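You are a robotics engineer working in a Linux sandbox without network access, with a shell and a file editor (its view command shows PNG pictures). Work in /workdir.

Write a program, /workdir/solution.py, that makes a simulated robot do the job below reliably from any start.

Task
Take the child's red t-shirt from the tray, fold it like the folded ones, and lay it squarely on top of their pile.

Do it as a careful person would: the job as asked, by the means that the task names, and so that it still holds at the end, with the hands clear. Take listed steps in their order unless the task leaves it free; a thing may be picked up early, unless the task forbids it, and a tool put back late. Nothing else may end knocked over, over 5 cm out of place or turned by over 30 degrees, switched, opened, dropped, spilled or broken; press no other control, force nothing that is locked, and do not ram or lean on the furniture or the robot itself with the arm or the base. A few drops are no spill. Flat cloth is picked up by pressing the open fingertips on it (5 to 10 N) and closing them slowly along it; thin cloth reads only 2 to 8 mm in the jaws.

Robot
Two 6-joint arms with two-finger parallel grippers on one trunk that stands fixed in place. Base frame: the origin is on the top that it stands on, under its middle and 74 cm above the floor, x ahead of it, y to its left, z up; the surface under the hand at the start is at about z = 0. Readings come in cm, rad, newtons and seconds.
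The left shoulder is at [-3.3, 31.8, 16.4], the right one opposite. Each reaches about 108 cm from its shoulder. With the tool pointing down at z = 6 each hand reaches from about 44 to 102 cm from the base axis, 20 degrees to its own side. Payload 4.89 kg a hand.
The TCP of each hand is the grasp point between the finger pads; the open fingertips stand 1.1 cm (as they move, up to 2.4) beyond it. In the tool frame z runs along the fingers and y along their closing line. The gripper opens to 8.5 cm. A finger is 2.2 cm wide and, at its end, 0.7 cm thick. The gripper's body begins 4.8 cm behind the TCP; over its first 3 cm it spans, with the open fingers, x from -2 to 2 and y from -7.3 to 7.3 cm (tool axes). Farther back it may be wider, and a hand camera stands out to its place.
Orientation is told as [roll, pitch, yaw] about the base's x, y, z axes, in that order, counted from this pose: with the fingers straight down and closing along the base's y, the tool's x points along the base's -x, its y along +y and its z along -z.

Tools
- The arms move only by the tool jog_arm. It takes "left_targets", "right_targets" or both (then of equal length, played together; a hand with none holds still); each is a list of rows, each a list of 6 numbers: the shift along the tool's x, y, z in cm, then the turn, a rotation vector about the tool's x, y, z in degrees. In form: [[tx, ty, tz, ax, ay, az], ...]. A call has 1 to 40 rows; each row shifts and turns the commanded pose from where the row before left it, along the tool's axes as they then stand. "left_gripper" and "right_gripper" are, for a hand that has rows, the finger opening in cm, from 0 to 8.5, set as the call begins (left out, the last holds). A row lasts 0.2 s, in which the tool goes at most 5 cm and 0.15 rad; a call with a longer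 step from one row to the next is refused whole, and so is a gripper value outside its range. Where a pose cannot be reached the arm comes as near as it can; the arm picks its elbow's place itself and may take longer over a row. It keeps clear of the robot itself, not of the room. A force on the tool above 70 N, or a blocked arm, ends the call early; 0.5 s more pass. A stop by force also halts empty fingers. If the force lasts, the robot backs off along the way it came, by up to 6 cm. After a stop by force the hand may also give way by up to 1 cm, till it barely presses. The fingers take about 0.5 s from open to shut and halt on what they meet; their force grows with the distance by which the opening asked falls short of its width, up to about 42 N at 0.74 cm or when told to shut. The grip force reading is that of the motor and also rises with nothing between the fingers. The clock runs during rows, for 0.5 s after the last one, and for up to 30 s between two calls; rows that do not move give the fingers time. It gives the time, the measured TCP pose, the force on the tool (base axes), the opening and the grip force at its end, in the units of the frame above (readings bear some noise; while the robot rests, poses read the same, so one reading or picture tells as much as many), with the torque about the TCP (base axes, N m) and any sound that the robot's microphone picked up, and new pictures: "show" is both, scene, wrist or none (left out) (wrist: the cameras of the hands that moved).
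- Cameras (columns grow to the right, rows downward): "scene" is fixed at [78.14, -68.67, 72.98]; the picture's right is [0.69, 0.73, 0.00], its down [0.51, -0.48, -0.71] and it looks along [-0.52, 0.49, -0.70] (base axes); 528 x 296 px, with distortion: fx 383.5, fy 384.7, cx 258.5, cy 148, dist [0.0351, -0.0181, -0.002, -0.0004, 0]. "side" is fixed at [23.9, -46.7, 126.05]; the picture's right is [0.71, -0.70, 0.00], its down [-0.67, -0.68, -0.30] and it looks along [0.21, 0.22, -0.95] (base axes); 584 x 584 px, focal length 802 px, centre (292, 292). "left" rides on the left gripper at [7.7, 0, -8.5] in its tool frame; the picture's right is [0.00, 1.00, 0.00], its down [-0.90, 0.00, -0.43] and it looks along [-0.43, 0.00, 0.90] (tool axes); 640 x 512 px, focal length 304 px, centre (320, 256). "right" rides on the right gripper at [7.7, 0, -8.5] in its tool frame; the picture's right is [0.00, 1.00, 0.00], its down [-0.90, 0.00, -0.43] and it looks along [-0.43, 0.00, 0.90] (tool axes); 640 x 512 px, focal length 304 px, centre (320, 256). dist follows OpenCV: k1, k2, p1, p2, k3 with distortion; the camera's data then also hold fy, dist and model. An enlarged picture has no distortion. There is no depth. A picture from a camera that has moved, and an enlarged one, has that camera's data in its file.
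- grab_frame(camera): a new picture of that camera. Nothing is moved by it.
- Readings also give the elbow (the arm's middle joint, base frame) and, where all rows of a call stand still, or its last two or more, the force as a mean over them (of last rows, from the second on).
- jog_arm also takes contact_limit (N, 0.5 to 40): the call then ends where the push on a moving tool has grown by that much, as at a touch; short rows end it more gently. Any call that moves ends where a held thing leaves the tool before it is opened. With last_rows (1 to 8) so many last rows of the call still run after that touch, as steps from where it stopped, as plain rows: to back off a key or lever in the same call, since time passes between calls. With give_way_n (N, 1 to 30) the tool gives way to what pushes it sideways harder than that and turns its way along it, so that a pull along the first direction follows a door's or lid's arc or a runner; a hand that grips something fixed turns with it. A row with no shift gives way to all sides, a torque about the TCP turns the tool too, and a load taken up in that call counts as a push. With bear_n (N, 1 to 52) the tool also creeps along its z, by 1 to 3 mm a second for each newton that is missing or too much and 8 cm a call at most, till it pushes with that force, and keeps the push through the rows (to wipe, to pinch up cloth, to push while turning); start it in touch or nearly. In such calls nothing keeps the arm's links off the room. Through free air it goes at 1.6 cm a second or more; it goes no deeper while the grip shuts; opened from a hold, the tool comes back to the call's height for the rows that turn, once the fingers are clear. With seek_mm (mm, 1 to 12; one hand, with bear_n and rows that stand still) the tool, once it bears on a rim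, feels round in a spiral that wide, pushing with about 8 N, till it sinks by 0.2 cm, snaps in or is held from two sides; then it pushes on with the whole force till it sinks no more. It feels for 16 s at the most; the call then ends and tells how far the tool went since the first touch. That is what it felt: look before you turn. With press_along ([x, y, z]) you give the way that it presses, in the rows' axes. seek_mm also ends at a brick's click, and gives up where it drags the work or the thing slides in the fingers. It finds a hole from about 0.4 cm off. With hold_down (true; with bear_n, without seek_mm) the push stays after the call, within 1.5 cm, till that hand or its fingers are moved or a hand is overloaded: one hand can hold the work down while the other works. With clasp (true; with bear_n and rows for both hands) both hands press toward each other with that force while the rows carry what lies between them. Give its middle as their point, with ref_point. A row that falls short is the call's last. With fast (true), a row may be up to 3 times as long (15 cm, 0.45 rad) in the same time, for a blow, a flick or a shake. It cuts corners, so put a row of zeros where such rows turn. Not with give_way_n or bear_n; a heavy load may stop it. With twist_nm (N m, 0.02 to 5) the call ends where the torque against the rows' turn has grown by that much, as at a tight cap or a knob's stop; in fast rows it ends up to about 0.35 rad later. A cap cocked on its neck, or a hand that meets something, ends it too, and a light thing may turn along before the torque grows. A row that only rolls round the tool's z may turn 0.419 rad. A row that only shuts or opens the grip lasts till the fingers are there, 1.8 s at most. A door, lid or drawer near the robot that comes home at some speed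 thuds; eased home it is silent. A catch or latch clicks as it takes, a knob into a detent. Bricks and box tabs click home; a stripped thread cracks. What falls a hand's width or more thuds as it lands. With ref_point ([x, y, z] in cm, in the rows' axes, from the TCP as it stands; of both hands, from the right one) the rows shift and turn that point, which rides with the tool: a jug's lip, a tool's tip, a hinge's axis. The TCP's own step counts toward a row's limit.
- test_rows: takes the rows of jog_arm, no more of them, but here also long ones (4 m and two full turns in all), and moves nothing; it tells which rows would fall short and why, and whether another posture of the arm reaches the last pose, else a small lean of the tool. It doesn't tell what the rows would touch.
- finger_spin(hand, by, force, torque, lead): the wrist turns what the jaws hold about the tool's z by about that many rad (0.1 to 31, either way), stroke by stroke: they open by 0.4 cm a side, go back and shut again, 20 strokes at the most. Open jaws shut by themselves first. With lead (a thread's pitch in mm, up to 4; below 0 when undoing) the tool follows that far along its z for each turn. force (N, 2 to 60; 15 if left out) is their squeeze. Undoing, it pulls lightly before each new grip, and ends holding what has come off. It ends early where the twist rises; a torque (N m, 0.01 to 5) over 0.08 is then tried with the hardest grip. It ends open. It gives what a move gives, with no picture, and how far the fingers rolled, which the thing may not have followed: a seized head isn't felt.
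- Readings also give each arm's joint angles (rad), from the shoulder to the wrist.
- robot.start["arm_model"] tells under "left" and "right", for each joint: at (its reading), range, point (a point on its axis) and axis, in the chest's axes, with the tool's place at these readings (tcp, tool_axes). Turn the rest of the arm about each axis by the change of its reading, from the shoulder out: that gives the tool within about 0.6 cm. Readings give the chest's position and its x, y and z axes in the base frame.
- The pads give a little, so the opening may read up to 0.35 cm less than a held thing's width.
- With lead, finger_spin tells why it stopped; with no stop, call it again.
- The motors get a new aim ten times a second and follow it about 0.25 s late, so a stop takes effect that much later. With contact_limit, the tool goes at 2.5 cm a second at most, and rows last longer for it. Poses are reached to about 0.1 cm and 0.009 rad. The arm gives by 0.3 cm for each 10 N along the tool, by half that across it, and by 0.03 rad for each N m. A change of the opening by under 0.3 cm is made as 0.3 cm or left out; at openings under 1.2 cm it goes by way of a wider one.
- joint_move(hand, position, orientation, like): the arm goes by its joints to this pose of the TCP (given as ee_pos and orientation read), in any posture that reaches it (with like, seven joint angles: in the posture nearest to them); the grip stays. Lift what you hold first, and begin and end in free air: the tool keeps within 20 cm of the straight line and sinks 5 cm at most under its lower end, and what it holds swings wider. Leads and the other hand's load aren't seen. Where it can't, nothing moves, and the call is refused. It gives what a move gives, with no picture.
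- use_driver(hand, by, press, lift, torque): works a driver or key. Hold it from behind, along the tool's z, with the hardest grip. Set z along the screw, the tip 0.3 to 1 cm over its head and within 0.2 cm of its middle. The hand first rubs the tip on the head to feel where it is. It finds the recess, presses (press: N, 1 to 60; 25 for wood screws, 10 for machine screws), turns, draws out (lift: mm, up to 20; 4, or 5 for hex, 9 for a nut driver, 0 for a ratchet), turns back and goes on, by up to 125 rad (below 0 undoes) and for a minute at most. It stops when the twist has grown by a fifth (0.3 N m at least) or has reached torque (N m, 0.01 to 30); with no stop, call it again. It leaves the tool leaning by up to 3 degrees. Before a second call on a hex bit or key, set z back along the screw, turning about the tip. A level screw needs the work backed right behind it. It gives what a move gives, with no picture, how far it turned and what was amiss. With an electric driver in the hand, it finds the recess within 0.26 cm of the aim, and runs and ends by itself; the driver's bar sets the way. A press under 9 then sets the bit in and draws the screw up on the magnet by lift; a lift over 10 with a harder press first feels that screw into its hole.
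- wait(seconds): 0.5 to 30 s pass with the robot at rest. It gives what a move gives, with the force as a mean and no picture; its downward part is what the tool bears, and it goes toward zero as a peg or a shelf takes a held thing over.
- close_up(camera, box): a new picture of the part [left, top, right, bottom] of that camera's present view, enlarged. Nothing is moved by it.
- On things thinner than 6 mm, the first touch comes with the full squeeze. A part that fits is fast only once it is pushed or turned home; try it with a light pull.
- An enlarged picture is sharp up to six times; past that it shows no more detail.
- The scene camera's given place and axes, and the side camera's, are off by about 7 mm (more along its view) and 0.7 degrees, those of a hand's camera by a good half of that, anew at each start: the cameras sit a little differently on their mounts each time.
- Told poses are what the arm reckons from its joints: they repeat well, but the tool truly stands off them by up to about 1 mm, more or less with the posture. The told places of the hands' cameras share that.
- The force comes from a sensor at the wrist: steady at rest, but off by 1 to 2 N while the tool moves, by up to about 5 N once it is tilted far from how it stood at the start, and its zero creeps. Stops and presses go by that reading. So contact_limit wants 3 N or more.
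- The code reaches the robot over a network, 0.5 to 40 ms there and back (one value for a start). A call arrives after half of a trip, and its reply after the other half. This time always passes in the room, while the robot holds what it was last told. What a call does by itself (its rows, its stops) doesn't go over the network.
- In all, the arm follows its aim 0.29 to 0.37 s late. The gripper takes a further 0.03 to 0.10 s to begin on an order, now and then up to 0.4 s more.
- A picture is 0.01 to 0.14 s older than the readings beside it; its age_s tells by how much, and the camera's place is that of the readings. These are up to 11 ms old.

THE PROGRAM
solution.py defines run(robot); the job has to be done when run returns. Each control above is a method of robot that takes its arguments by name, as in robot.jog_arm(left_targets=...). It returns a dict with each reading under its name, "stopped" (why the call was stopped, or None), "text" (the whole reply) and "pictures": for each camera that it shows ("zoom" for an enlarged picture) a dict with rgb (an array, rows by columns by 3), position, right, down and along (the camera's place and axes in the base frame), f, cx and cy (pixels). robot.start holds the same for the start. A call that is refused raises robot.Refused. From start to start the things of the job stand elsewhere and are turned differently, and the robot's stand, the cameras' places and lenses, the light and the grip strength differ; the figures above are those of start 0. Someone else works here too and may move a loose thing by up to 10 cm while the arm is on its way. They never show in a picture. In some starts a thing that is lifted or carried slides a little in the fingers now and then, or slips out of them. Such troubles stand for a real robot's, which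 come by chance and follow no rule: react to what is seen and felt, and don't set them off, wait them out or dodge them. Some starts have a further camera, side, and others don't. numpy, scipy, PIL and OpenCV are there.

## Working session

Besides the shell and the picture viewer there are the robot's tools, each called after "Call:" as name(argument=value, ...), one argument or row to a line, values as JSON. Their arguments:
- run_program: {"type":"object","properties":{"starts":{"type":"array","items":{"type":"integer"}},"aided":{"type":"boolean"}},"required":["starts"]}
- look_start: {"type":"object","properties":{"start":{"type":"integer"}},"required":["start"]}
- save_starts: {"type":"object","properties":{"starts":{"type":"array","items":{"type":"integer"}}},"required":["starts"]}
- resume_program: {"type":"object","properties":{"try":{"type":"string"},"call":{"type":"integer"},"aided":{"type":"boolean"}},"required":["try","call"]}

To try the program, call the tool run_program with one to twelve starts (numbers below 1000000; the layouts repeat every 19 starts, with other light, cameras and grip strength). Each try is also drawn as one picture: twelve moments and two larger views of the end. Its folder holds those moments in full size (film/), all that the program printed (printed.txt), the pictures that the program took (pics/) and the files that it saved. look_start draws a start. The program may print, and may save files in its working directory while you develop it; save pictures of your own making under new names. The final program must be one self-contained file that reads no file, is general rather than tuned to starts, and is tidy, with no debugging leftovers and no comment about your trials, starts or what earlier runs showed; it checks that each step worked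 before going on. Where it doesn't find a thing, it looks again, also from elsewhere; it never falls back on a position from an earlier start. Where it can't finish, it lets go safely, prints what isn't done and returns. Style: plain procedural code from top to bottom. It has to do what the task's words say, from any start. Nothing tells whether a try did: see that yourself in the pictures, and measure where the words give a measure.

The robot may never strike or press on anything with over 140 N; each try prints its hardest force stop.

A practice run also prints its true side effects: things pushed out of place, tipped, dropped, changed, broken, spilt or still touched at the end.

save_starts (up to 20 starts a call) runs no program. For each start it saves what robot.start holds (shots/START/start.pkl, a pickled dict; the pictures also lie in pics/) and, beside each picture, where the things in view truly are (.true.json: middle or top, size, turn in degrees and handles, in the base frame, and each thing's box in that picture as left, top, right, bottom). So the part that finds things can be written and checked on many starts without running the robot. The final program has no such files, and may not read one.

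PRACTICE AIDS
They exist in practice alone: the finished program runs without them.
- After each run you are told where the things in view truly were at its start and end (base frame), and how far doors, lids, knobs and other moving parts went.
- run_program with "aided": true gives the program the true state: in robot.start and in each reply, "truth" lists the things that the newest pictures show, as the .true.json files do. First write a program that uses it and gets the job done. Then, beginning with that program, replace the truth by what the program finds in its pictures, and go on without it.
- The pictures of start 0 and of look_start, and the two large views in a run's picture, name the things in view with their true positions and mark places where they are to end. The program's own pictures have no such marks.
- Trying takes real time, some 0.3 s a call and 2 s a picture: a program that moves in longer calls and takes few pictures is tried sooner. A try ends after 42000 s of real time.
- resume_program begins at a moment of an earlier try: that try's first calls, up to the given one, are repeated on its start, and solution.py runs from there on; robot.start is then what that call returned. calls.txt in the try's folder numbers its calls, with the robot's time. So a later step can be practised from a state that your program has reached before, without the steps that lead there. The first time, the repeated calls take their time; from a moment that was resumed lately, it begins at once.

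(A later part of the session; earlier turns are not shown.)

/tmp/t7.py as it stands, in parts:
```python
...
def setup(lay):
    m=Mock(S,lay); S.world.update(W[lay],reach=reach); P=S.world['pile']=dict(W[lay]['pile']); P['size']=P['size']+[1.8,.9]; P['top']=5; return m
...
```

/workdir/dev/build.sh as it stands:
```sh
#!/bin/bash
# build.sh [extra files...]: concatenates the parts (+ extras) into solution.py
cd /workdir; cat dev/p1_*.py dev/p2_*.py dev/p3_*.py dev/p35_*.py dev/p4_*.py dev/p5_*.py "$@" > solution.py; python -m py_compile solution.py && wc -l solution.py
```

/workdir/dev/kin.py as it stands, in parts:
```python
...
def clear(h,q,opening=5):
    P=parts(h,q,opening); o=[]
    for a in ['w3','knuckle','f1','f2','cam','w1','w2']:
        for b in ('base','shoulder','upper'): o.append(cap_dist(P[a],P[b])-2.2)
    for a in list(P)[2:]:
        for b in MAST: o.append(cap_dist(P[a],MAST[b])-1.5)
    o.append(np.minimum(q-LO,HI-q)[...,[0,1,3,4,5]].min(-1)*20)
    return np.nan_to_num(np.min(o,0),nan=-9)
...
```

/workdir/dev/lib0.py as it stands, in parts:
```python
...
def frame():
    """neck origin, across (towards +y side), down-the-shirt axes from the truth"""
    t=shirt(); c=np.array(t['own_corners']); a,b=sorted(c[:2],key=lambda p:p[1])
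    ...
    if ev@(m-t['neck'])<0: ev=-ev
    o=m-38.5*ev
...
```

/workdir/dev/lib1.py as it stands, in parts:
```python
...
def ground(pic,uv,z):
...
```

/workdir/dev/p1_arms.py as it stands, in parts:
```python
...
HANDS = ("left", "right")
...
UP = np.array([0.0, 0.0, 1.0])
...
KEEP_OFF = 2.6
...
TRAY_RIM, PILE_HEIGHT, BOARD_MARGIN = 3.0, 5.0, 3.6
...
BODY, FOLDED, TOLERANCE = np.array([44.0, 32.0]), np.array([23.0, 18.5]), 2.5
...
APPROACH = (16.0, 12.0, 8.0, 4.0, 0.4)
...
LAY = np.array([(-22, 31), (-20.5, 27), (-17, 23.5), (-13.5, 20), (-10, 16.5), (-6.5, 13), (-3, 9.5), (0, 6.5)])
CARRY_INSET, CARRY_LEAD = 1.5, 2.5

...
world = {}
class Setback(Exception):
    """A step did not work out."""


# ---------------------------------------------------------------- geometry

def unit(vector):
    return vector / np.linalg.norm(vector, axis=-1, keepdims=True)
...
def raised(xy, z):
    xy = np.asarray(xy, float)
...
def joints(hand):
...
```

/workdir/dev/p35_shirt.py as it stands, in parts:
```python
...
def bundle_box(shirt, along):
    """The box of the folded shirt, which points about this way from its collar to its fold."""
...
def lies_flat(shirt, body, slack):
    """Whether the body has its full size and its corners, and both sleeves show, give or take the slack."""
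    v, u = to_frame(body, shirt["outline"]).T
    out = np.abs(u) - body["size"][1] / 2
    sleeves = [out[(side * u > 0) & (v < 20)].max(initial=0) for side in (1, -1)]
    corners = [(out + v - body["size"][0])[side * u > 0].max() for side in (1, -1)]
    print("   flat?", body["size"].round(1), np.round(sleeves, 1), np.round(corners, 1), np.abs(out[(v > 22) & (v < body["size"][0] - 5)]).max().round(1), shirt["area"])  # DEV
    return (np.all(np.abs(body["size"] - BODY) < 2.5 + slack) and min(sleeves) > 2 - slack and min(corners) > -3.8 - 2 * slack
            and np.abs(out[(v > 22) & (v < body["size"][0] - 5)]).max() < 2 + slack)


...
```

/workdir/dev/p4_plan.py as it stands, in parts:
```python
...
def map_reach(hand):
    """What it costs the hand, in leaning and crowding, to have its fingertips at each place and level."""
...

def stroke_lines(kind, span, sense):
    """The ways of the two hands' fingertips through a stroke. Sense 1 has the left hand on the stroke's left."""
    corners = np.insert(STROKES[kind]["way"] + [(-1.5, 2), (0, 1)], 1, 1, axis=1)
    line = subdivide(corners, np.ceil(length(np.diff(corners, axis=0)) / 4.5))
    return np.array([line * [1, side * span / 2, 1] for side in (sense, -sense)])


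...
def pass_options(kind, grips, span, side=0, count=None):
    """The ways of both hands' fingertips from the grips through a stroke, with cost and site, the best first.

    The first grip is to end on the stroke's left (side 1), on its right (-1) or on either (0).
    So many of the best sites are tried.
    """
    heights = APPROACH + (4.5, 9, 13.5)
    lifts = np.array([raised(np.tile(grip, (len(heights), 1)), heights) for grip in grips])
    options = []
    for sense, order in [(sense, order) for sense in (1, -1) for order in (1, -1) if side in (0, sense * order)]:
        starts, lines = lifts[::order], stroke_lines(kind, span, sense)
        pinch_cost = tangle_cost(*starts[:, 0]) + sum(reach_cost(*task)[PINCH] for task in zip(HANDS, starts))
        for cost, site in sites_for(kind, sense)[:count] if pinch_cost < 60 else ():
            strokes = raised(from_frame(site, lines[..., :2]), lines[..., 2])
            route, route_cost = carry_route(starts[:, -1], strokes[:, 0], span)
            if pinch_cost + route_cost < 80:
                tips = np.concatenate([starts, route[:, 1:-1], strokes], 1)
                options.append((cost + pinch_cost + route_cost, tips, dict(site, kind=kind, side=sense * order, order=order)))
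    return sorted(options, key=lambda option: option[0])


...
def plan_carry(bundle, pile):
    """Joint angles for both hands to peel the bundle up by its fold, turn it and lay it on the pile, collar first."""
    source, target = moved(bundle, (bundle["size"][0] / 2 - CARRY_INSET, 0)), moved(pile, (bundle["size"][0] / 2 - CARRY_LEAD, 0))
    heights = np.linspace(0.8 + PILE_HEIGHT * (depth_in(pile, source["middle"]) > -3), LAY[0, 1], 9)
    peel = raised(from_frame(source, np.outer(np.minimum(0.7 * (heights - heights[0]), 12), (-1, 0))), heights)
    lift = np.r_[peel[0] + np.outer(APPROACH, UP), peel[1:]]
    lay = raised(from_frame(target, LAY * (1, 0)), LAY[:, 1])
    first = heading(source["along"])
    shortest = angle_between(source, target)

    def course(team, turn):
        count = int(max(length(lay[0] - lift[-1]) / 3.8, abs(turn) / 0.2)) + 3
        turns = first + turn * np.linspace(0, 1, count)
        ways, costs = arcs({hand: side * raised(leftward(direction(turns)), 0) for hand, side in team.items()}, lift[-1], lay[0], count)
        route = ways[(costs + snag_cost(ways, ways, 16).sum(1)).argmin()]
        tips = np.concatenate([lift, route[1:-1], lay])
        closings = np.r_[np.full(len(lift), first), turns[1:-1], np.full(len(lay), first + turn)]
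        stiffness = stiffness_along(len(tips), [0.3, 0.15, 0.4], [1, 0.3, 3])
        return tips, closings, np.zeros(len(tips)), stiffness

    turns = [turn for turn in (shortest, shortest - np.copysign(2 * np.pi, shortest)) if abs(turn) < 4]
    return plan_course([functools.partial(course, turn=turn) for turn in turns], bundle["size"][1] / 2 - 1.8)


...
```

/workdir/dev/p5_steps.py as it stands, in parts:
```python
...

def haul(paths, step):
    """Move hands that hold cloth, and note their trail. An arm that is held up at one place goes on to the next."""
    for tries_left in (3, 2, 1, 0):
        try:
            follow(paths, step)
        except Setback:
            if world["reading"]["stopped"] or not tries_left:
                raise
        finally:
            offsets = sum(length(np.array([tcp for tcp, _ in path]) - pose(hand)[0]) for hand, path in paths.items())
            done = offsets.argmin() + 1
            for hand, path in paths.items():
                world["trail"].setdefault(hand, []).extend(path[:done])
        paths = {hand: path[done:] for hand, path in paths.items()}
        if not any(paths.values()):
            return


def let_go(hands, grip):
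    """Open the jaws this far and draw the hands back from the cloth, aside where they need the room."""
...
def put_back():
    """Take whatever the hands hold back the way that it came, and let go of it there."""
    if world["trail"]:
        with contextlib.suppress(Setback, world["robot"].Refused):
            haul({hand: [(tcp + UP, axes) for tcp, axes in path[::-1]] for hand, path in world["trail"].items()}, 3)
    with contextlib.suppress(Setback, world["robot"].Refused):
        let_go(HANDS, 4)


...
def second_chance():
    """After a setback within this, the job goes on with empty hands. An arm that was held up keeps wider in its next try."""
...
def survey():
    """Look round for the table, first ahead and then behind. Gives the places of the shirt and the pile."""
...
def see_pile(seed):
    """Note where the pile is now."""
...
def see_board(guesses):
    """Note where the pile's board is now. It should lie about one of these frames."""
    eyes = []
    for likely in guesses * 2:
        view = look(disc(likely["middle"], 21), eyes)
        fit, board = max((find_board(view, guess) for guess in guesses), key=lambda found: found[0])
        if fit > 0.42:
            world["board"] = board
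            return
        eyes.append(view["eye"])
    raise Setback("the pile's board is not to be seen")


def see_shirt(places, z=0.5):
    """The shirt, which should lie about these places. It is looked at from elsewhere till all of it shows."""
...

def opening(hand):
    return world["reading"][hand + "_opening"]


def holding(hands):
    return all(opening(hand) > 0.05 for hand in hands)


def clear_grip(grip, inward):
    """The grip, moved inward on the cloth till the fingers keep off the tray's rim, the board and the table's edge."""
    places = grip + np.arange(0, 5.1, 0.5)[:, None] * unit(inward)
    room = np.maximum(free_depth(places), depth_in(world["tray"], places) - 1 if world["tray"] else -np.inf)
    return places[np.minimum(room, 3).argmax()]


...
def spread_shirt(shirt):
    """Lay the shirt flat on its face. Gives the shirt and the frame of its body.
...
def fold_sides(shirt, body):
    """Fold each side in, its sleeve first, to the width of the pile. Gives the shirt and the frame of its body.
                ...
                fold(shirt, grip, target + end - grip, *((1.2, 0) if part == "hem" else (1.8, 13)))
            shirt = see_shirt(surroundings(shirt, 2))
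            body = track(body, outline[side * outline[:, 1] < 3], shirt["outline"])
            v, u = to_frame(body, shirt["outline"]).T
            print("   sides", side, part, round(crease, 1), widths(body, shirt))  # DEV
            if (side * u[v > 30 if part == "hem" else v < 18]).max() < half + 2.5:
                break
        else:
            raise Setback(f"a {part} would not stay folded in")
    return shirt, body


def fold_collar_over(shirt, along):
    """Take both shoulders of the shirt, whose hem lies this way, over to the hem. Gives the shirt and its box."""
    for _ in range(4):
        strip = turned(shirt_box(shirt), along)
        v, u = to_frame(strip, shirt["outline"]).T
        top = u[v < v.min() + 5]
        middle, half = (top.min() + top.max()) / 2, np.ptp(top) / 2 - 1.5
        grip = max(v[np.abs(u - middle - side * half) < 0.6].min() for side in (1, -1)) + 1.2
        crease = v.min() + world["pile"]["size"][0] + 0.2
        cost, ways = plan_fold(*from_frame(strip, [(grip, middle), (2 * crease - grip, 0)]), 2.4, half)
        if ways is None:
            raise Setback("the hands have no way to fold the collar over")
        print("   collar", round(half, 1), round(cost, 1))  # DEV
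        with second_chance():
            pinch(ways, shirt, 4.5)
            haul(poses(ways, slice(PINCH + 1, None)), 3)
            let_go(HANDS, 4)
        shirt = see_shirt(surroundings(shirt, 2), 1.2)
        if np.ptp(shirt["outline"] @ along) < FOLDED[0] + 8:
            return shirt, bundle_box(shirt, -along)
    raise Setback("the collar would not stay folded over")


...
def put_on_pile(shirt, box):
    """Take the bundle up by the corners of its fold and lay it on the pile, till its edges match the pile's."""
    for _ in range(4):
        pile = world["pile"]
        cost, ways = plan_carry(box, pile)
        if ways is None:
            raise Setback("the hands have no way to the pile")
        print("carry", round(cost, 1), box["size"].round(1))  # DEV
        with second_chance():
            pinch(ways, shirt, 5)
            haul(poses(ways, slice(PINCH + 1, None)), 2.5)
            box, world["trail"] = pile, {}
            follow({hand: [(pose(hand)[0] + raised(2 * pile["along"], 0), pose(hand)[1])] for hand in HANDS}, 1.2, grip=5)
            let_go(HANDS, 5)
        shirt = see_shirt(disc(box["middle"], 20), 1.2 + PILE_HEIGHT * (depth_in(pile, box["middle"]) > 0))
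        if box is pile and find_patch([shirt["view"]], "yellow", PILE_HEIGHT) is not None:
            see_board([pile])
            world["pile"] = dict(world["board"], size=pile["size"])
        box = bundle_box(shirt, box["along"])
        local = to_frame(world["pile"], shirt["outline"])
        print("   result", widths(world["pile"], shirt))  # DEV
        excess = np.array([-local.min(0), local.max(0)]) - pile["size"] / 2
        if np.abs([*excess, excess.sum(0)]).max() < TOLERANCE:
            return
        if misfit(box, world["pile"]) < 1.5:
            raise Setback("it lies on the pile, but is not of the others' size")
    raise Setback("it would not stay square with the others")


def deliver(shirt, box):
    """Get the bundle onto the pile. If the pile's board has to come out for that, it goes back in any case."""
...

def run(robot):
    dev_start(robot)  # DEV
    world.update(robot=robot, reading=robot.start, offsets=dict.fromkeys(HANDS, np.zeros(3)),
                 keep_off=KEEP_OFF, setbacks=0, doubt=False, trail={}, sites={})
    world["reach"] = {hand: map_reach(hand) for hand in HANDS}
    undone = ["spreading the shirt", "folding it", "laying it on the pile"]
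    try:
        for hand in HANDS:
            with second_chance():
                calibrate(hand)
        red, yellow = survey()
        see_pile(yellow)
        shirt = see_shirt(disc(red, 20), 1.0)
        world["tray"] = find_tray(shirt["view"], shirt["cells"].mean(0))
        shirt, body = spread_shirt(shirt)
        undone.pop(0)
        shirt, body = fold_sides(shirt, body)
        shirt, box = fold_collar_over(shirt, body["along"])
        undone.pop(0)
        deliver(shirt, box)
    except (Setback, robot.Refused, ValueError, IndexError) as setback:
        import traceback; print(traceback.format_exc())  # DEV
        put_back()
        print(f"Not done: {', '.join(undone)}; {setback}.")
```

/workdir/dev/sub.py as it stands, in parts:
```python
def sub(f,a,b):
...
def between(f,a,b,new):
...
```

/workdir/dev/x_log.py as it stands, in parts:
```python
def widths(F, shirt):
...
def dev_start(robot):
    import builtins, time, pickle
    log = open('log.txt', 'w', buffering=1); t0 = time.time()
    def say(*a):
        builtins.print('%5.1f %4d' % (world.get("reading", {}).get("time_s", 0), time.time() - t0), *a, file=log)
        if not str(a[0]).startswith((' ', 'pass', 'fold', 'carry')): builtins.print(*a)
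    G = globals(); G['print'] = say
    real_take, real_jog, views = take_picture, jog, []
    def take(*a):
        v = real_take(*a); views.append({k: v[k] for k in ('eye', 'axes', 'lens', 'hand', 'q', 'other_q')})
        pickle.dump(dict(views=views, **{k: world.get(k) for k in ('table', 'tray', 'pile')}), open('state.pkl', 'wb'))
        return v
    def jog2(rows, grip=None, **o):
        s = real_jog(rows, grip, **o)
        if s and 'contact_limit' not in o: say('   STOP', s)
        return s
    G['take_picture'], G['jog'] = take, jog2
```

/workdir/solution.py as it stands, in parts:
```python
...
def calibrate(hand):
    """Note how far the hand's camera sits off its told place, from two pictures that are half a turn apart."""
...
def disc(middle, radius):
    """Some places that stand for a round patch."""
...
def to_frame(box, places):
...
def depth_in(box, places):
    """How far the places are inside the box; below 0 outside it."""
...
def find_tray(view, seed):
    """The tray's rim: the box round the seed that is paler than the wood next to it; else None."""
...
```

```bash
cd /workdir; cat dev/shirts.py dev/data.py dev/sub.py; cat start0/pics/000_left.json | head -30; cat dev/p3_find.py
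```

```text
"""Old top views of the shirt as views of the real program (no joint data)."""
import sys,glob,json; sys.path[:0]=['/workdir','/workdir/dev']
import numpy as np,cv2,solution as S
def load(f):
    j=json.load(open(f[:-3]+'json')); im=cv2.imread(f)[...,::-1]
    red,green,blue=np.moveaxis(cv2.GaussianBlur(im.astype('f4'),(0,0),.8)+4,-1,0)
    h=np.log(red * blue / green ** 2)
    return {"red":h,"yellow":-h*np.cbrt(red*green*blue)/160,"hue": np.log(red * blue / green ** 2), "warmth": np.log(red / blue), "brown": red - blue,"light": np.log(red * green * blue) / 3,
      'eye':np.array(j['position']),'axes':np.array([j['right'],j['down'],j['along']]),'name':f,'lens':(j['f'],np.array([j['cx'],j['cy']]))}
def series(run): return sorted(glob.glob(f'/workdir/runs/{run}/pics/*_left.png'))[1:]
import sys,pickle,glob,json,numpy as np,cv2
sys.path[:0]=['/workdir','/workdir/dev']
import solution as S
def views(lay):
    vs=pickle.load(open(glob.glob(f'/workdir/runs/01[45]_start{380+lay}/views.pkl')[0],'rb'))
    for v in vs:
        for k in('hue','warmth','light'): v[k]=v[k].astype('f4')
        v['lens']=(S.FOCAL,S.PICTURE_MIDDLE)
        v['red']=v['hue']; v['yellow']=-v['hue']*np.exp(v['light'])/160
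        im=rgb(v).astype('f4'); v['brown']=im[...,2]-im[...,0]
    return vs
def truth(lay):
    o={}
    for f in glob.glob(f'/workdir/shots/{lay}/pics/*.true.json')+glob.glob(f'/workdir/runs/005_start{lay}/pics/*.true.json'):
        for t in json.load(open(f))['things']:
            n=t['name']+(' low' if t['name']=='folded t-shirt' and t['centre'][2]<3 else ''); o[n]=t
    return o
def rgb(v):
    h,w,l=v['hue'],v['warmth'],v['light']; g=l-h/3; r=l+h/6+w/2; b=l+h/6-w/2
    return np.clip(np.exp(np.dstack([b,g,r]))-4,0,255).astype('u1')
def ortho(v,P,z=0):
    return cv2.remap(rgb(v),S.to_pixels(v['eye'],v['axes'],S.raised(P,z)).astype('f4'),None,cv2.INTER_CUBIC)
def patch(c,ang,half,sc):
    t=half-np.arange(int(2*half*sc))/sc; e=S.direction(ang); return c+t[:,None,None]*e+t[None,:,None]*S.leftward(e)
def sheet(ims,cols):
    ims=list(ims)
    while len(ims)%cols: ims.append(0*ims[0])
    cv2.imwrite('/tmp/m.png',np.vstack([np.hstack(ims[i:i+cols]) for i in range(0,len(ims),cols)]))
def label(im,s): cv2.putText(im,str(s),(3,14),0,.5,(0,0,0),3); cv2.putText(im,str(s),(3,14),0,.5,(0,255,0),1); return im
def sub(f,a,b):
    f='/workdir/dev/'+f; s=open(f).read(); assert s.count(a)==1,(f,s.count(a),a); open(f,'w').write(s.replace(a,b))
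def between(f,a,b,new):
    f='/workdir/dev/'+f; s=open(f).read(); i=s.index(a); j=s.index(b,i+1) if b else len(s); open(f,'w').write(s[:i]+new+s[j:])
{"position": [30.72, -5.63, 43.74], "right": [0.0, 1.0, 0.0004], "down": [0.9033, -0.0002, 0.429], "along": [0.429, 0.0004, -0.9033], "f": 303.8, "cx": 320.0, "cy": 256.0, "age_s": 0.048}

# ---------------------------------------------------------------- finding the table, the tray and the pile

def frame(middle, along, size=(0.0, 0.0)):
    """A level frame or box. Its first coordinate runs along, its second one to the left of that."""
    along = unit(np.asarray(along, float))
    return {"middle": np.asarray(middle, float), "along": along, "axes": np.array([along, leftward(along)]),
            "size": np.asarray(size, float)}


def to_frame(box, places):
    return (places - box["middle"]) @ box["axes"].T


def from_frame(box, local):
    return box["middle"] + np.asarray(local, float) @ box["axes"]


def depth_in(box, places):
    """How far the places are inside the box; below 0 outside it."""
    return (box["size"] / 2 - np.abs(to_frame(box, places))).min(-1)


def angle_between(first, second):
    return wrap(heading(second["along"]) - heading(first["along"]))


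def turned(box, toward):
    """The same box, with the one of its four directions that points most nearly this way as its first."""
    quarters = int(np.rint(wrap(heading(toward) - heading(box["along"])) / (np.pi / 2)))
    return frame(box["middle"], direction(heading(box["along"]) + quarters * np.pi / 2), np.roll(box["size"], quarters))


def square(middle, half, cell):
    """A square grid of places."""
    marks = np.arange(-half, half + cell / 2, cell)
    return middle + np.stack(np.meshgrid(marks, marks, indexing="ij"), -1)


def fit_box(places, scores, seed, cell):
    """The rectangle round the seed in which the scores of the places have the greatest sum."""
    jitter = np.random.default_rng(0).uniform(-0.5, 0.5, (scores.size, 2))
    cells, scores = (places.reshape(-1, 2) - seed) / cell + jitter, scores.ravel()
    zero = int(length(cells).max()) + 2
    best = -np.inf, None
    for angle in np.radians(np.arange(90)):
        box = frame(seed, direction(angle))
        bins = (cells @ box["axes"].T + zero).astype(int)
        bounds = np.full((2, 2), zero) + [-(zero // 8), zero // 8]
        for axis in (0, 1, 0, 1):
            between = (bins[:, 1 - axis] > bounds[1 - axis, 0]) & (bins[:, 1 - axis] <= bounds[1 - axis, 1])
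            total = np.cumsum(np.bincount(bins[between, axis], scores[between], 2 * zero))
            bounds[axis] = total[:zero].argmin(), zero + total[zero:].argmax()
        gain = total[bounds[1, 1]] - total[bounds[1, 0]]
        if gain > best[0]:
            edges = (bounds + 1 - zero) * cell
            best = gain, frame(from_frame(box, edges.mean(1)), box["along"], edges[:, 1] - edges[:, 0])
    return best[1]


def find_table(views):
    """The table's top: the rectangle that is as brown as the wood on which the robot stands."""
    places = square(0, 110, 1.0).reshape(-1, 2)
    stand = (np.abs(places[:, 0] - 6) < 16) & (np.abs(places[:, 1]) < 34)
    brown = np.full(len(places), -np.inf)
    for view in views:
        seen = shown(view, places) & (length(places - view["eye"][:2]) < 85)
        if (seen & stand).sum() > 100:
            values = sample(view, "brown", places)
            brown[seen] = np.maximum(brown, values / np.median(values[seen & stand]))[seen]
    known = np.isfinite(brown)
    if not known.any():
        raise Setback("the table is not to be seen")
    divide = (1 + np.percentile(brown[known], 20)) / 2
    return fit_box(places, np.where(known, np.clip(5 * (brown - divide), -1, 1), -0.02), np.zeros(2), 1.0)


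def find_patch(views, colour, z):
    """The middle of the largest red or yellow patch on the table; else None."""
    places = square(0, 110, 1.0)
    on_table = depth_in(world["table"], places) > 0
    best = 60, None
    for view in views:
        mask = on_table & (sample(view, colour, places, z) > 0.25)
        mask[mask] = shown(view, places[mask], z)
        labels, count = ndimage.label(ndimage.binary_opening(mask, iterations=2))
        for label in range(1, count + 1):
            if (labels == label).sum() > best[0]:
                best = (labels == label).sum(), places[labels == label].mean(0)
    return best[1]


def find_tray(view, seed):
    """The tray's rim: the box round the seed that is paler than the wood next to it; else None."""
    places = square(seed, 30, 0.5)
    known = depth_in(world["table"], places) > 0
    known[known] = shown(view, places[known], TRAY_RIM)
    tan = sample(view, "warmth", places, TRAY_RIM) - 0.2 * sample(view, "light", places, TRAY_RIM)
    red, away = sample(view, "red", places, TRAY_RIM) > 0.15, length(places - seed)
    inner, outer = tan[known & ~red & (away < 12)], tan[known & ~red & (away > 22)]
    if min(len(inner), len(outer)) < 100 or np.median(outer) - np.median(inner) < 0.08:
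        return None
    tan = np.where(red & (away < 15), np.median(inner), np.where(known, tan, np.median(outer)))
    return fit_box(places, ndimage.gaussian_filter(tan, 7) - tan - 0.01, seed, 0.5)


def find_board(view, guess):
    """The board under the pile: the outline about the guess that is most plainly paler inside than out, and how plainly."""
    marks = np.linspace(-0.44, 0.44, 9)
    rim = np.concatenate([(0.5 + 1j * marks) * 1j ** quarter for quarter in range(4)])
    rim, outs = rim.real * BOARD[0] + 1j * rim.imag * BOARD[1], 1j ** np.arange(4).repeat(len(marks))
    view = dict(view, tan=view["warmth"] - 0.2 * view["light"])
    middle, angle = guess["middle"], heading(guess["along"])
    for step, count in ((1.0, 11), (0.4, 4), (0.15, 4)):
        middles, angles = square(middle, step * count, step).reshape(-1, 2), angle + 0.06 * step * np.arange(-count, count + 1)
        edges = np.exp(1j * angles)[:, None, None] * (rim + np.outer((1, -1), outs) * (0.25 + 0.6 * step))
        tan = sample(view, "tan", middles[:, None, None, None] + np.stack([edges.real, edges.imag], -1), BOARD_HEIGHT)
        fits = np.clip((tan[:, :, 0] - tan[:, :, 1]) / 0.2, -0.3, 1).mean(-1)
        place, turn = np.unravel_index(fits.argmax(), fits.shape)
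        middle, angle = middles[place], angles[turn]
    print("   board", middle.round(1), np.degrees(angle).round(1), fits.max().round(2))  # DEV
    return fits.max(), frame(middle, direction(angle), BOARD)


def seams(view, places, z):
    """How strongly fine dark lines show at the places of a grid with cells of 0.2 cm."""
    light = sample(view, "light", places, z)
    return ndimage.gaussian_filter(ndimage.grey_closing(light, size=7) - light, 1)


def find_pile(view):
    """The top shirt of the pile, pointing from its collar to its folded end; None if it is not in sight."""
    z = PILE_HEIGHT - 0.4
    seed = find_patch([view], "yellow", z)
    if seed is None:
        return None
    places = square(seed, 20, 0.25)
    hue = sample(view, "red", places, z)
    divide = (np.median(hue[length(places - seed) < 6]) + np.median(hue[length(places - seed) > 17])) / 2
    box = fit_box(places, np.clip(12 * (divide - hue), -1, 1), seed, 0.25)
    if not shown(view, from_frame(box, square(0, 0.5, 0.25).reshape(-1, 2) * box["size"]), z).all():
        return None
    ends = [turned(box, direction(heading(box["along"]) + quarter * np.pi / 2)) for quarter in range(4)]
    box = max(ends, key=lambda end: seams(view, from_frame(
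        end, square([4.6 - end["size"][0] / 2, 0], 3.2, 0.2)), z).mean())
    collar, rounding = 0.9, 0.9
    return frame(from_frame(box, (-collar / 2, 0)), box["along"], box["size"] + (collar + rounding, rounding))
```

```bash
cd /workdir/dev; cp p5_steps.py old/p5_036.py; cat > /tmp/e1.py <<'E'
from sub import *
sub('p1_arms.py','CARRY_INSET, CARRY_LEAD = 1.5, 2.5','CARRY_INSET, CARRY_LEAD = 1.5, 3.1')
sub('p1_arms.py','''    """A step did not work out."""
''','''    """A step did not work out."""


class OutOfShape(Setback):
    """The shirt has to be spread out and folded anew."""
''')
sub('p35_shirt.py','min(corners) > -3.8 - 2 * slack','min(corners) > -5 - slack')
sub('p4_plan.py','''    heights = APPROACH + (4.5, 9, 13.5)
    lifts = np.array([raised(np.tile(grip, (len(heights), 1)), heights) for grip in grips])
''','''    lifts = np.array([raised(grip, ground(grip)) + np.outer(APPROACH + (4.5, 9, 13.5), UP) for grip in grips])
''')
sub('p4_plan.py','''def stroke_lines(''','''def ground(place):
    """The height of what the fingers meet under the cloth at this place."""
    return PILE_HEIGHT * (depth_in(world["pile"], place) > -1)


def stroke_lines(''')
sub('p4_plan.py','''np.linspace(0.8 + PILE_HEIGHT * (depth_in(pile, source["middle"]) > -3), LAY[0, 1], 9)''','''np.linspace(0.8 + ground(bundle["middle"]), LAY[0, 1], 9)''')
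sub('p5_steps.py','''        if not any(paths.values()):
            return
''','''        if not any(paths.values()):
            break
    if not holding(paths):
        raise Setback("the cloth slipped from the fingers")
''')
sub('p5_steps.py','''    if world["trail"]:
        with contextlib''','''    if any(holding([hand]) for hand in world["trail"]):
        with contextlib''')
between('p5_steps.py','def opening(hand)','def clear_grip','')
sub('p5_steps.py','def haul(paths','''def opening(hand):
    return world["reading"][hand + "_opening"]


def holding(hands):
    return all(opening(hand) > 0.05 for hand in hands)


def haul(paths''')
sub('p5_steps.py','''raise Setback(f"a {part} would''','''raise OutOfShape(f"a {part} would''')
sub('p5_steps.py','''raise Setback("the collar would''','''raise OutOfShape("the collar would''')
sub('p5_steps.py','''world["pile"]["size"][0] + 0.2''','''world["pile"]["size"][0] - 0.1''')
sub('p5_steps.py','''            return shirt, bundle_box(shirt, -along)
''','''            return shirt, neat_box(shirt, -along)
''')
sub('p5_steps.py','''def fold_collar_over(''','''def neat_box(shirt, along):
    """The box of the folded shirt, which has to be of about the size of those on the pile."""
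    box = bundle_box(shirt, along)
    if np.abs(np.ptp(to_frame(box, shirt["outline"]), axis=0) - world["pile"]["size"]).max() > TOLERANCE + 0.7:
        raise OutOfShape("the folded shirt is not of the others' size")
    return box


def fold_collar_over(''')
sub('p5_steps.py','''1.2 + PILE_HEIGHT * (depth_in(pile, box["middle"]) > 0))''','''1.2 + ground(box["middle"]))''')
sub('p5_steps.py','''        box = bundle_box(shirt, box["along"])
        local = to_frame(world["pile"], shirt["outline"])
        print("   result", widths(world["pile"], shirt))  # DEV
''','''        print("   result", widths(world["pile"], shirt))  # DEV
        box, local = neat_box(shirt, box["along"]), to_frame(world["pile"], shirt["outline"])
''')
sub('p5_steps.py','''            raise Setback("it lies on the pile, but is not of the others' size")''','''            raise Setback("it lies on the pile, but is not quite of the others' size")''')
between('p5_steps.py','def run(robot)',None,'''def fold_and_stack(shirt):
    """Do the job's steps in turn, and from the beginning again if the shirt gets out of shape."""
    for tries_left in (2, 1, 0):
        try:
            world["undone"] = "spreading the shirt, folding it and laying it on the pile"
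            shirt, body = spread_shirt(shirt)
            world["undone"] = "folding the shirt and laying it on the pile"
            shirt, body = fold_sides(shirt, body)
            shirt, box = fold_collar_over(shirt, body["along"])
            world["undone"] = "laying the shirt neatly on the pile"
            deliver(shirt, box)
            return
        except OutOfShape as setback:
            if not tries_left:
                raise
            print(f"Starting over, because {setback}.")
            shirt = see_shirt(disc(survey()[0], 25))


def run(robot):
    dev_start(robot)  # DEV
    world.clear()
    world.update(robot=robot, reading=robot.start, offsets=dict.fromkeys(HANDS, np.zeros(3)), keep_off=KEEP_OFF,
                 setbacks=0, doubt=False, trail={}, sites={}, undone="the whole job")
    world["reach"] = {hand: map_reach(hand) for hand in HANDS}
    try:
        for hand in HANDS:
            with second_chance():
                calibrate(hand)
        red, yellow = survey()
        see_pile(yellow)
        shirt = see_shirt(disc(red, 20), 1.0)
        world["tray"] = find_tray(shirt["view"], shirt["cells"].mean(0))
        fold_and_stack(shirt)
    except (Setback, robot.Refused, ValueError, IndexError) as setback:
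        import traceback; print(traceback.format_exc())  # DEV
        put_back()
        print(f"Not done: {world['undone']}, because {setback}.")
''')
sub('x_log.py','''        return v
''','''        f = sorted(glob.glob('pics/*.png'))[-1:]
        if f and not a[1:]:
            os.makedirs('keep', exist_ok=True); cv2.imwrite('keep/' + f[0][5:-3] + 'jpg', cv2.imread(f[0]), [1, 93]); os.system('cp %sjson keep/' % f[0][:-3])
        return v
''')
sub('x_log.py','import builtins, time, pickle','import builtins, time, pickle, glob, os')
sub('x_log.py','''        return s
''','''        if 'out of reach' in world['reading']['text']: say('   REACH', [l for l in world['reading']['text'].splitlines() if 'reach' in l], *[joints(h).round(3).tolist() for h in HANDS])
        return s
''')
E
PYTHONPATH=. python /tmp/e1.py
cat > x_fault.py <<'E'


_dev_start = dev_start
def dev_start(robot):
    """Practice only: open a hand's jaws for a moment in mid haul, to exercise the recovery code."""
    import os, inspect
    _dev_start(robot); G = globals(); inner = jog
    FAULTS = {589: [('make_pass', 1, ['left'])], 590: [('make_pass', 2, ['left', 'right'])],
              593: [('fold', 3, None), ('fold_collar_over', 1, ['right'])], 598: [('put_on_pile', 1, ['left'])],
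              599: [('make_pass', 1, ['left', 'right'])], 592: [('make_pass', 3, ['right'])]}
    faults, count, real_pinch = FAULTS.get(int(os.getcwd().split('start')[-1]), []), {}, pinch
    state = {}
    def pinch2(*a):
        real_pinch(*a); who = inspect.stack()[1].function; count[who] = count.get(who, 0) + 1
        state['f'] = [f for f in faults if f[:2] == (who, count[who])]; state['left'] = {'make_pass': 16, 'fold': 6, 'fold_collar_over': 8, 'put_on_pile': 20}[who]
    def jog3(rows, grip=None, **o):
        n = len(next(iter(rows.values())))
        if state.get('f') and world['trail']:
            k = state['left']; state['left'] -= n
            if k < n:
                hands = state.pop('f')[0][2] or list(rows); print('   FAULT', hands)
                if k > 0: inner({h: r[:k] for h, r in rows.items()}, grip, **o)
                inner({h: np.zeros((3, 6)) for h in hands}, 4); inner({h: np.zeros((1, 6)) for h in hands}, 0)
                print('   openings', [opening(h) for h in HANDS])
                rows = {h: r[k:] for h, r in rows.items()}
        return inner(rows, grip, **o)
    G['pinch'], G['jog'] = pinch2, jog3
E
cd ..; dev/build.sh dev/x_log.py dev/x_fault.py; python -m pyflakes solution.py 2>/dev/null | head; sed -n 1,60p dev/mock.py
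```

```text
1697 solution.py
"""Kinematic stand-in for the robot, to test planning offline."""
import pickle,numpy as np
from scipy.spatial.transform import Rotation as Rot
class Mock:
    class Refused(Exception): pass
    def __init__(s,S,layout):
        s.S=S; s.start=pickle.load(open(f'/workdir/shots/{layout}/start.pkl','rb')); s.r=dict(s.start); s.log=[]; s.worst=99
        S.world.clear(); S.world.update(robot=s,reading=s.start)
        s.P={h:S.pose(h) for h in S.HANDS}; s.q={h:S.joints_for(h,*s.P[h]) for h in S.HANDS}
    def jog_arm(s,**k):
        S=s.S; r=dict(s.r); n=max(len(k.get(h+'_targets',[])) for h in S.HANDS); assert 1<=n<=40
        for i in range(n):
            for h in S.HANDS:
                if h+'_targets' in k:
                    row=np.array(k[h+'_targets'][i]); p,R=s.P[h]; assert np.linalg.norm(row[:3])<=5 and np.linalg.norm(np.radians(row[3:]))<=.15
                    s.P[h]=(p+R@row[:3],R@Rot.from_rotvec(np.radians(row[3:])).as_matrix()); q=S.joints_for(h,*s.P[h])
                    if not np.abs(q-s.q[h]).max()<.6: print('MOCK jump',h,s.q[h].round(2),q.round(2))
                    s.q[h]=q
            c=min(S.clearance(h,s.q[h],s.q[S.OTHER[h]]) for h in S.HANDS); s.worst=min(s.worst,c)
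            if c<-.5: print('MOCK clearance',round(float(c),1),[s.P[h][0].round() for h in S.HANDS])
            s.log.append({h:s.q[h] for h in S.HANDS})
        for h in S.HANDS:
            r[h+'_ee_pos']=s.P[h][0].tolist(); r[h+'_orientation']=Rot.from_matrix(s.P[h][1]@S.TOOL_DOWN).as_euler('xyz').tolist(); r[h+'_joint angles']=np.insert(s.q[h],2,0).tolist()
            if h+'_gripper' in k: r[h+'_opening']=max(k[h+'_gripper'],.3)
        r['time_s']=round(r['time_s']+.2*n+.5,1); r['stopped']=None; r['text']=''; s.r=r; return r
    def grab_frame(s,camera):
        eye,ax=s.S.camera_pose(*s.P[camera])
        return {'pictures':{camera:dict(rgb=np.zeros((512,640,3),'u1'),position=eye,right=ax[0],down=ax[1],along=ax[2])}}
```

```bash
cd /workdir/dev; cat > /tmp/e1.py <<'E'
from sub import *
sub('p5_steps.py','''            world["board"] = board
''','''            world.update(board=board, pile=dict(board, size=world["pile"]["size"]))
''')
sub('p5_steps.py','''            world["pile"] = dict(world["board"], size=pile["size"])
''','')
sub('p5_steps.py','''"""Note where the pile's board is now. It should lie about one of these frames."""''','''"""Note where the board is now, and with it the pile. It should lie about one of these frames."""''')
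E
PYTHONPATH=. python /tmp/e1.py; cd ..; dev/build.sh dev/x_log.py dev/x_fault.py; cat > /tmp/t.py <<'E'
import sys; sys.path.insert(0,'/workdir/dev/t')
from t7 import *
m=setup(0)
print(S.ground(S.world['pile']['middle']), S.ground(np.array([30.,0])))
S.world['sites']={('relay',1):[(0,dict(S.frame((50,0),(1,0)),outlook=0))],('relay',-1):[]}
o=S.pass_options('relay',np.array([[50.5, -29.4], [59.2, -47.1]]),42); print(len(o),o[0][1][:,:9].round(1))
print(S.plan_carry(S.frame((40,0),(1,0),(23,18)),S.world['pile'])[0], S.plan_carry(S.world['pile'],S.world['pile'])[0])
E
OMP_NUM_THREADS=1 python /tmp/t.py
```

```text
1696 solution.py
5.0 0.0
1 [[[ 50.5 -29.4  16. ]
  [ 50.5 -29.4  12. ]
  [ 50.5 -29.4   8. ]
  [ 50.5 -29.4   4. ]
  [ 50.5 -29.4   0.4]
  [ 50.5 -29.4   4.5]
  [ 50.5 -29.4   9. ]
  [ 50.5 -29.4  13.5]
  [ 49.8 -26.4  17.6]]

 [[ 59.2 -47.1  16. ]
  [ 59.2 -47.1  12. ]
  [ 59.2 -47.1   8. ]
  [ 59.2 -47.1   4. ]
  [ 59.2 -47.1   0.4]
  [ 59.2 -47.1   4.5]
  [ 59.2 -47.1   9. ]
  [ 59.2 -47.1  13.5]
  [ 58.  -45.6  17.6]]]
3.2116686755551056 6.056724666543854
```

Call:
run_program(
  starts=[589,590,593,598,599,592],
)

```text
start 589: the program ran to its end; ended at 391 s after 170 calls; force stops 0; side effects: none; picture: runs/037_start589/film.png
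truly, at the start (base frame, cm): small red t-shirt middle [54.9, -38.4, 3.9], its own corners (two of the hem, then the upper outer ends) [[59.6, -38.5, 0.7], [55.6, -37.2, 0.5], [51.5, -30.5, 0.5], [55.4, -48.7, 0.5]], the middle of its top edge [49.5, -38.9, 1.1], 20% lying open; wash tray middle [54.5, -38.9, 1.6], turned 81.0 degrees
truly, at the end (base frame, cm): small red t-shirt middle [64.7, -35.6, 2.5], its own corners (two of the hem, then the upper outer ends) [[66.8, -38.4, 0.9], [65.3, -24.9, 0.6], [56.0, -23.2, 0.9], [69.1, -48.4, 0.5]], the middle of its top edge [58.6, -39.5, 0.6], 26% lying open; wash tray middle [64.3, -35.5, 1.6], turned 70.0 degrees
Trying again, because the cloth slipped from the fingers.
Trying again, because the pinch missed the cloth.
Trying again, because the pinch missed the cloth.
Trying again, because the pinch missed the cloth.
Trying again, because the pinch missed the cloth.
Trying again, because the pinch missed the cloth.
Trying again, because the pinch missed the cloth.
Trying again, because the pinch missed the cloth.
Trying again, because the pinch missed the cloth.
Trying again, because the pinch missed the cloth.
Trying again, because the pinch missed the cloth.
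Trying again, because the pinch missed the cloth.
Traceback (most recent call last):
  File "solution.py", line 1634, in run
    fold_and_stack(shirt)
    ~~~~~~~~~~~~~~^^^^^^^
  File "solution.py", line 1606, in fold_and_stack
    shirt, body = spread_shirt(shirt)
                  ~~~~~~~~~~~~^^^^^^^
  File "solution.py", line 1433, in spread_shirt
    raise Setback("the shirt would not lie flat")
<run_path>.Setback: the shirt would not lie flat

Not done: spreading the shirt, folding it and laying it on the pile, because the shirt would not lie flat.

start 590: the program ran to its end; ended at 837 s after 340 calls; force stops 0; side effects: none; picture: runs/037_start590/film.png
truly, at the start (base frame, cm): small red t-shirt middle [53.7, -37.8, 3.9], its own corners (two of the hem, then the upper outer ends) [[58.3, -37.3, 0.7], [54.2, -36.6, 0.5], [49.2, -30.5, 0.5], [55.5, -48.0, 0.5]], the middle of its top edge [48.3, -39.1, 1.1], 21% lying open; wash tray middle [53.3, -38.4, 1.6], turned 89.0 degrees; folded t-shirt middle [51.8, 26.9, 3.9], turned 94.0 degrees
truly, at the end (base frame, cm): small red t-shirt middle [51.7, 27.3, 6.4], its own corners (two of the hem, then the upper outer ends) [[43.5, 25.9, 6.3], [43.0, 29.5, 6.3], [48.1, 35.2, 5.8], [49.3, 24.6, 6.3]], the middle of its top edge [41.5, 27.5, 5.2], 26% lying open; folded t-shirt middle [52.1, 27.1, 3.9], turned 92.0 degrees; folded t-shirt middle [52.2, 28.0, 1.8], turned 89.0 degrees; linen board middle [52.2, 27.6, 0.4], turned 90.0 degrees
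Trying again, because the cloth slipped from the fingers.

start 593: the program ran to its end; ended at 411 s after 177 calls; force stops 0; side effects: none; picture: runs/037_start593/film.png
truly, at the start (base frame, cm): small red t-shirt middle [57.6, -49.3, 3.9], its own corners (two of the hem, then the upper outer ends) [[62.1, -48.1, 0.7], [57.9, -48.1, 0.5], [52.0, -42.9, 0.5], [61.1, -59.1, 0.5]], the middle of its top edge [52.5, -51.5, 1.1], 20% lying open; wash tray middle [57.3, -50.0, 1.6], turned 98.0 degrees; folded t-shirt middle [51.8, 15.5, 3.9], turned 112.0 degrees; folded t-shirt middle [51.6, 16.3, 1.8], turned 110.0 degrees; linen board middle [51.8, 16.0, 0.4], turned 111.0 degrees
truly, at the end (base frame, cm): small red t-shirt middle [51.9, 15.4, 6.3], its own corners (two of the hem, then the upper outer ends) [[45.3, 10.9, 5.8], [44.5, 18.7, 5.4], [45.7, 14.8, 5.4], [51.8, 12.0, 6.6]], the middle of its top edge [41.8, 7.9, 3.6], 31% lying open; folded t-shirt middle [51.9, 15.5, 3.9], turned 112.0 degrees; folded t-shirt middle [51.6, 16.3, 1.8], turned 110.0 degrees; linen board middle [51.8, 16.0, 0.4], turned 111.0 degrees
Trying again, because the cloth slipped from the fingers.
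Trying again, because the cloth slipped from the fingers.
Traceback (most recent call last):
  File "solution.py", line 1634, in run
    fold_and_stack(shirt)
    ~~~~~~~~~~~~~~^^^^^^^
  File "solution.py", line 1611, in fold_and_stack
    deliver(shirt, box)
    ~~~~~~~^^^^^^^^^^^^
  File "solution.py", line 1583, in deliver
    put_on_pile(shirt, box)
    ~~~~~~~~~~~^^^^^^^^^^^^
  File "solution.py", line 1574, in put_on_pile
    raise Setback("it lies on the pile, but is not quite of the others' size")
<run_path>.Setback: it lies on the pile, but is not quite of the others' size

Not done: laying the shirt neatly on the pile, because it lies on the pile, but is not quite of the others' size.

start 598: the program ran to its end; ended at 779 s after 329 calls; force stops 0; side effects: none; picture: runs/037_start598/film.png
truly, at the start (base frame, cm): small red t-shirt middle [50.2, -37.6, 3.9], its own corners (two of the hem, then the upper outer ends) [[54.7, -36.5, 0.7], [50.5, -36.3, 0.5], [44.7, -31.0, 0.5], [53.4, -47.5, 0.5]], the middle of its top edge [45.0, -39.7, 1.1], 20% lying open; wash tray middle [49.9, -38.3, 1.6], turned 97.0 degrees
truly, at the end (base frame, cm): small red t-shirt middle [53.6, 34.6, 6.3], its own corners (two of the hem, then the upper outer ends) [[46.2, 29.5, 6.0], [48.0, 36.0, 6.4], [50.9, 38.1, 6.7], [54.5, 28.6, 6.1]], the middle of its top edge [42.7, 30.8, 5.1], 28% lying open; folded t-shirt middle [51.7, 34.5, 1.8], turned 95.0 degrees; linen board middle [51.7, 35.7, 0.4], turned 92.0 degrees
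Trying again, because the cloth slipped from the fingers.
Starting over, because the folded shirt is not of the others' size.
Trying again, because the cloth slipped from the fingers.
Trying again, because the left hand did not get where it was to go (stopped in row 4 (right hand): the held thing left the tool; the commanded pose is now the measured one).

start 599: the program ran to its end; ended at 493 s after 213 calls; force stops 0; side effects: none; picture: runs/037_start599/film.png
truly, at the start (base frame, cm): small red t-shirt middle [42.1, -35.6, 3.9], its own corners (two of the hem, then the upper outer ends) [[46.7, -34.8, 0.7], [42.5, -34.3, 0.5], [37.2, -28.5, 0.5], [44.4, -45.7, 0.5]], the middle of its top edge [36.8, -37.2, 1.1], 21% lying open; wash tray middle [41.7, -36.2, 1.6], turned 92.0 degrees
truly, at the end (base frame, cm): small red t-shirt middle [44.1, 34.5, 6.3], its own corners (two of the hem, then the upper outer ends) [[36.5, 31.8, 6.1], [36.0, 38.0, 5.9], [42.0, 39.4, 5.9], [42.5, 29.6, 5.9]], the middle of its top edge [33.0, 35.0, 5.1], 27% lying open; folded t-shirt middle [44.0, 34.2, 3.9], turned 88.0 degrees; folded t-shirt middle [44.2, 35.3, 1.8], turned 85.0 degrees; linen board middle [44.2, 34.7, 0.4], turned 86.0 degrees
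Trying again, because the cloth slipped from the fingers.

start 592: the program ran to its end; ended at 238 s after 78 calls; force stops 0; side effects: none; picture: runs/037_start592/film.png
truly, at the start (base frame, cm): small red t-shirt middle [40.3, -1.0, 3.9], its own corners (two of the hem, then the upper outer ends) [[43.7, 2.1, 0.7], [40.0, 0.3, 0.5], [32.3, 2.1, 0.5], [47.8, -8.2, 0.5]], the middle of its top edge [36.8, -5.3, 1.1], 21% lying open; wash tray middle [40.3, -1.8, 1.6], turned 126.0 degrees
truly, at the end (base frame, cm): small red t-shirt middle [-26.1, 15.8, 2.3], its own corners (two of the hem, then the upper outer ends) [[-17.5, 8.2, 0.2], [-28.8, 6.8, 0.2], [-29.4, 26.9, 0.7], [-23.0, 20.5, 0.5]], the middle of its top edge [-35.1, 23.6, 2.5], 24% lying open
truly, parts that move: green gift box left front ear turns from 90 (shut) to 0 (open) degrees: -0 at the start, -0 to -0 on the way, -0 at the end; green gift box right front ear turns from 90 (shut) to 0 (open) degrees: -0 at the start, -0 to -0 on the way, -0 at the end; green gift box front wall turns from 90 (shut) to 0 (open) degrees: 0 at the start, 0 to 0 on the way, 0 at the end
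Trying again, because the cloth slipped from the fingers.
Traceback (most recent call last):
  File "solution.py", line 1634, in run
    fold_and_stack(shirt)
    ~~~~~~~~~~~~~~^^^^^^^
  File "solution.py", line 1606, in fold_and_stack
    shirt, body = spread_shirt(shirt)
                  ~~~~~~~~~~~~^^^^^^^
  File "solution.py", line 1430, in spread_shirt
    shirt, site = make_pass(shirt, kind, grips, side)
                  ~~~~~~~~~^^^^^^^^^^^^^^^^^^^^^^^^^^
  File "solution.py", line 1392, in make_pass
    ways, site = plan_pass(kind, grips, span, side)
                 ~~~~~~~~~^^^^^^^^^^^^^^^^^^^^^^^^^
  File "solution.py", line 1008, in plan_pass
    raise Setback("the hands have no way to spread the shirt from where it lies")
<run_path>.Setback: the hands have no way to spread the shirt from where it lies

Not done: spreading the shirt, folding it and laying it on the pile, because the hands have no way to spread the shirt from where it lies.
```

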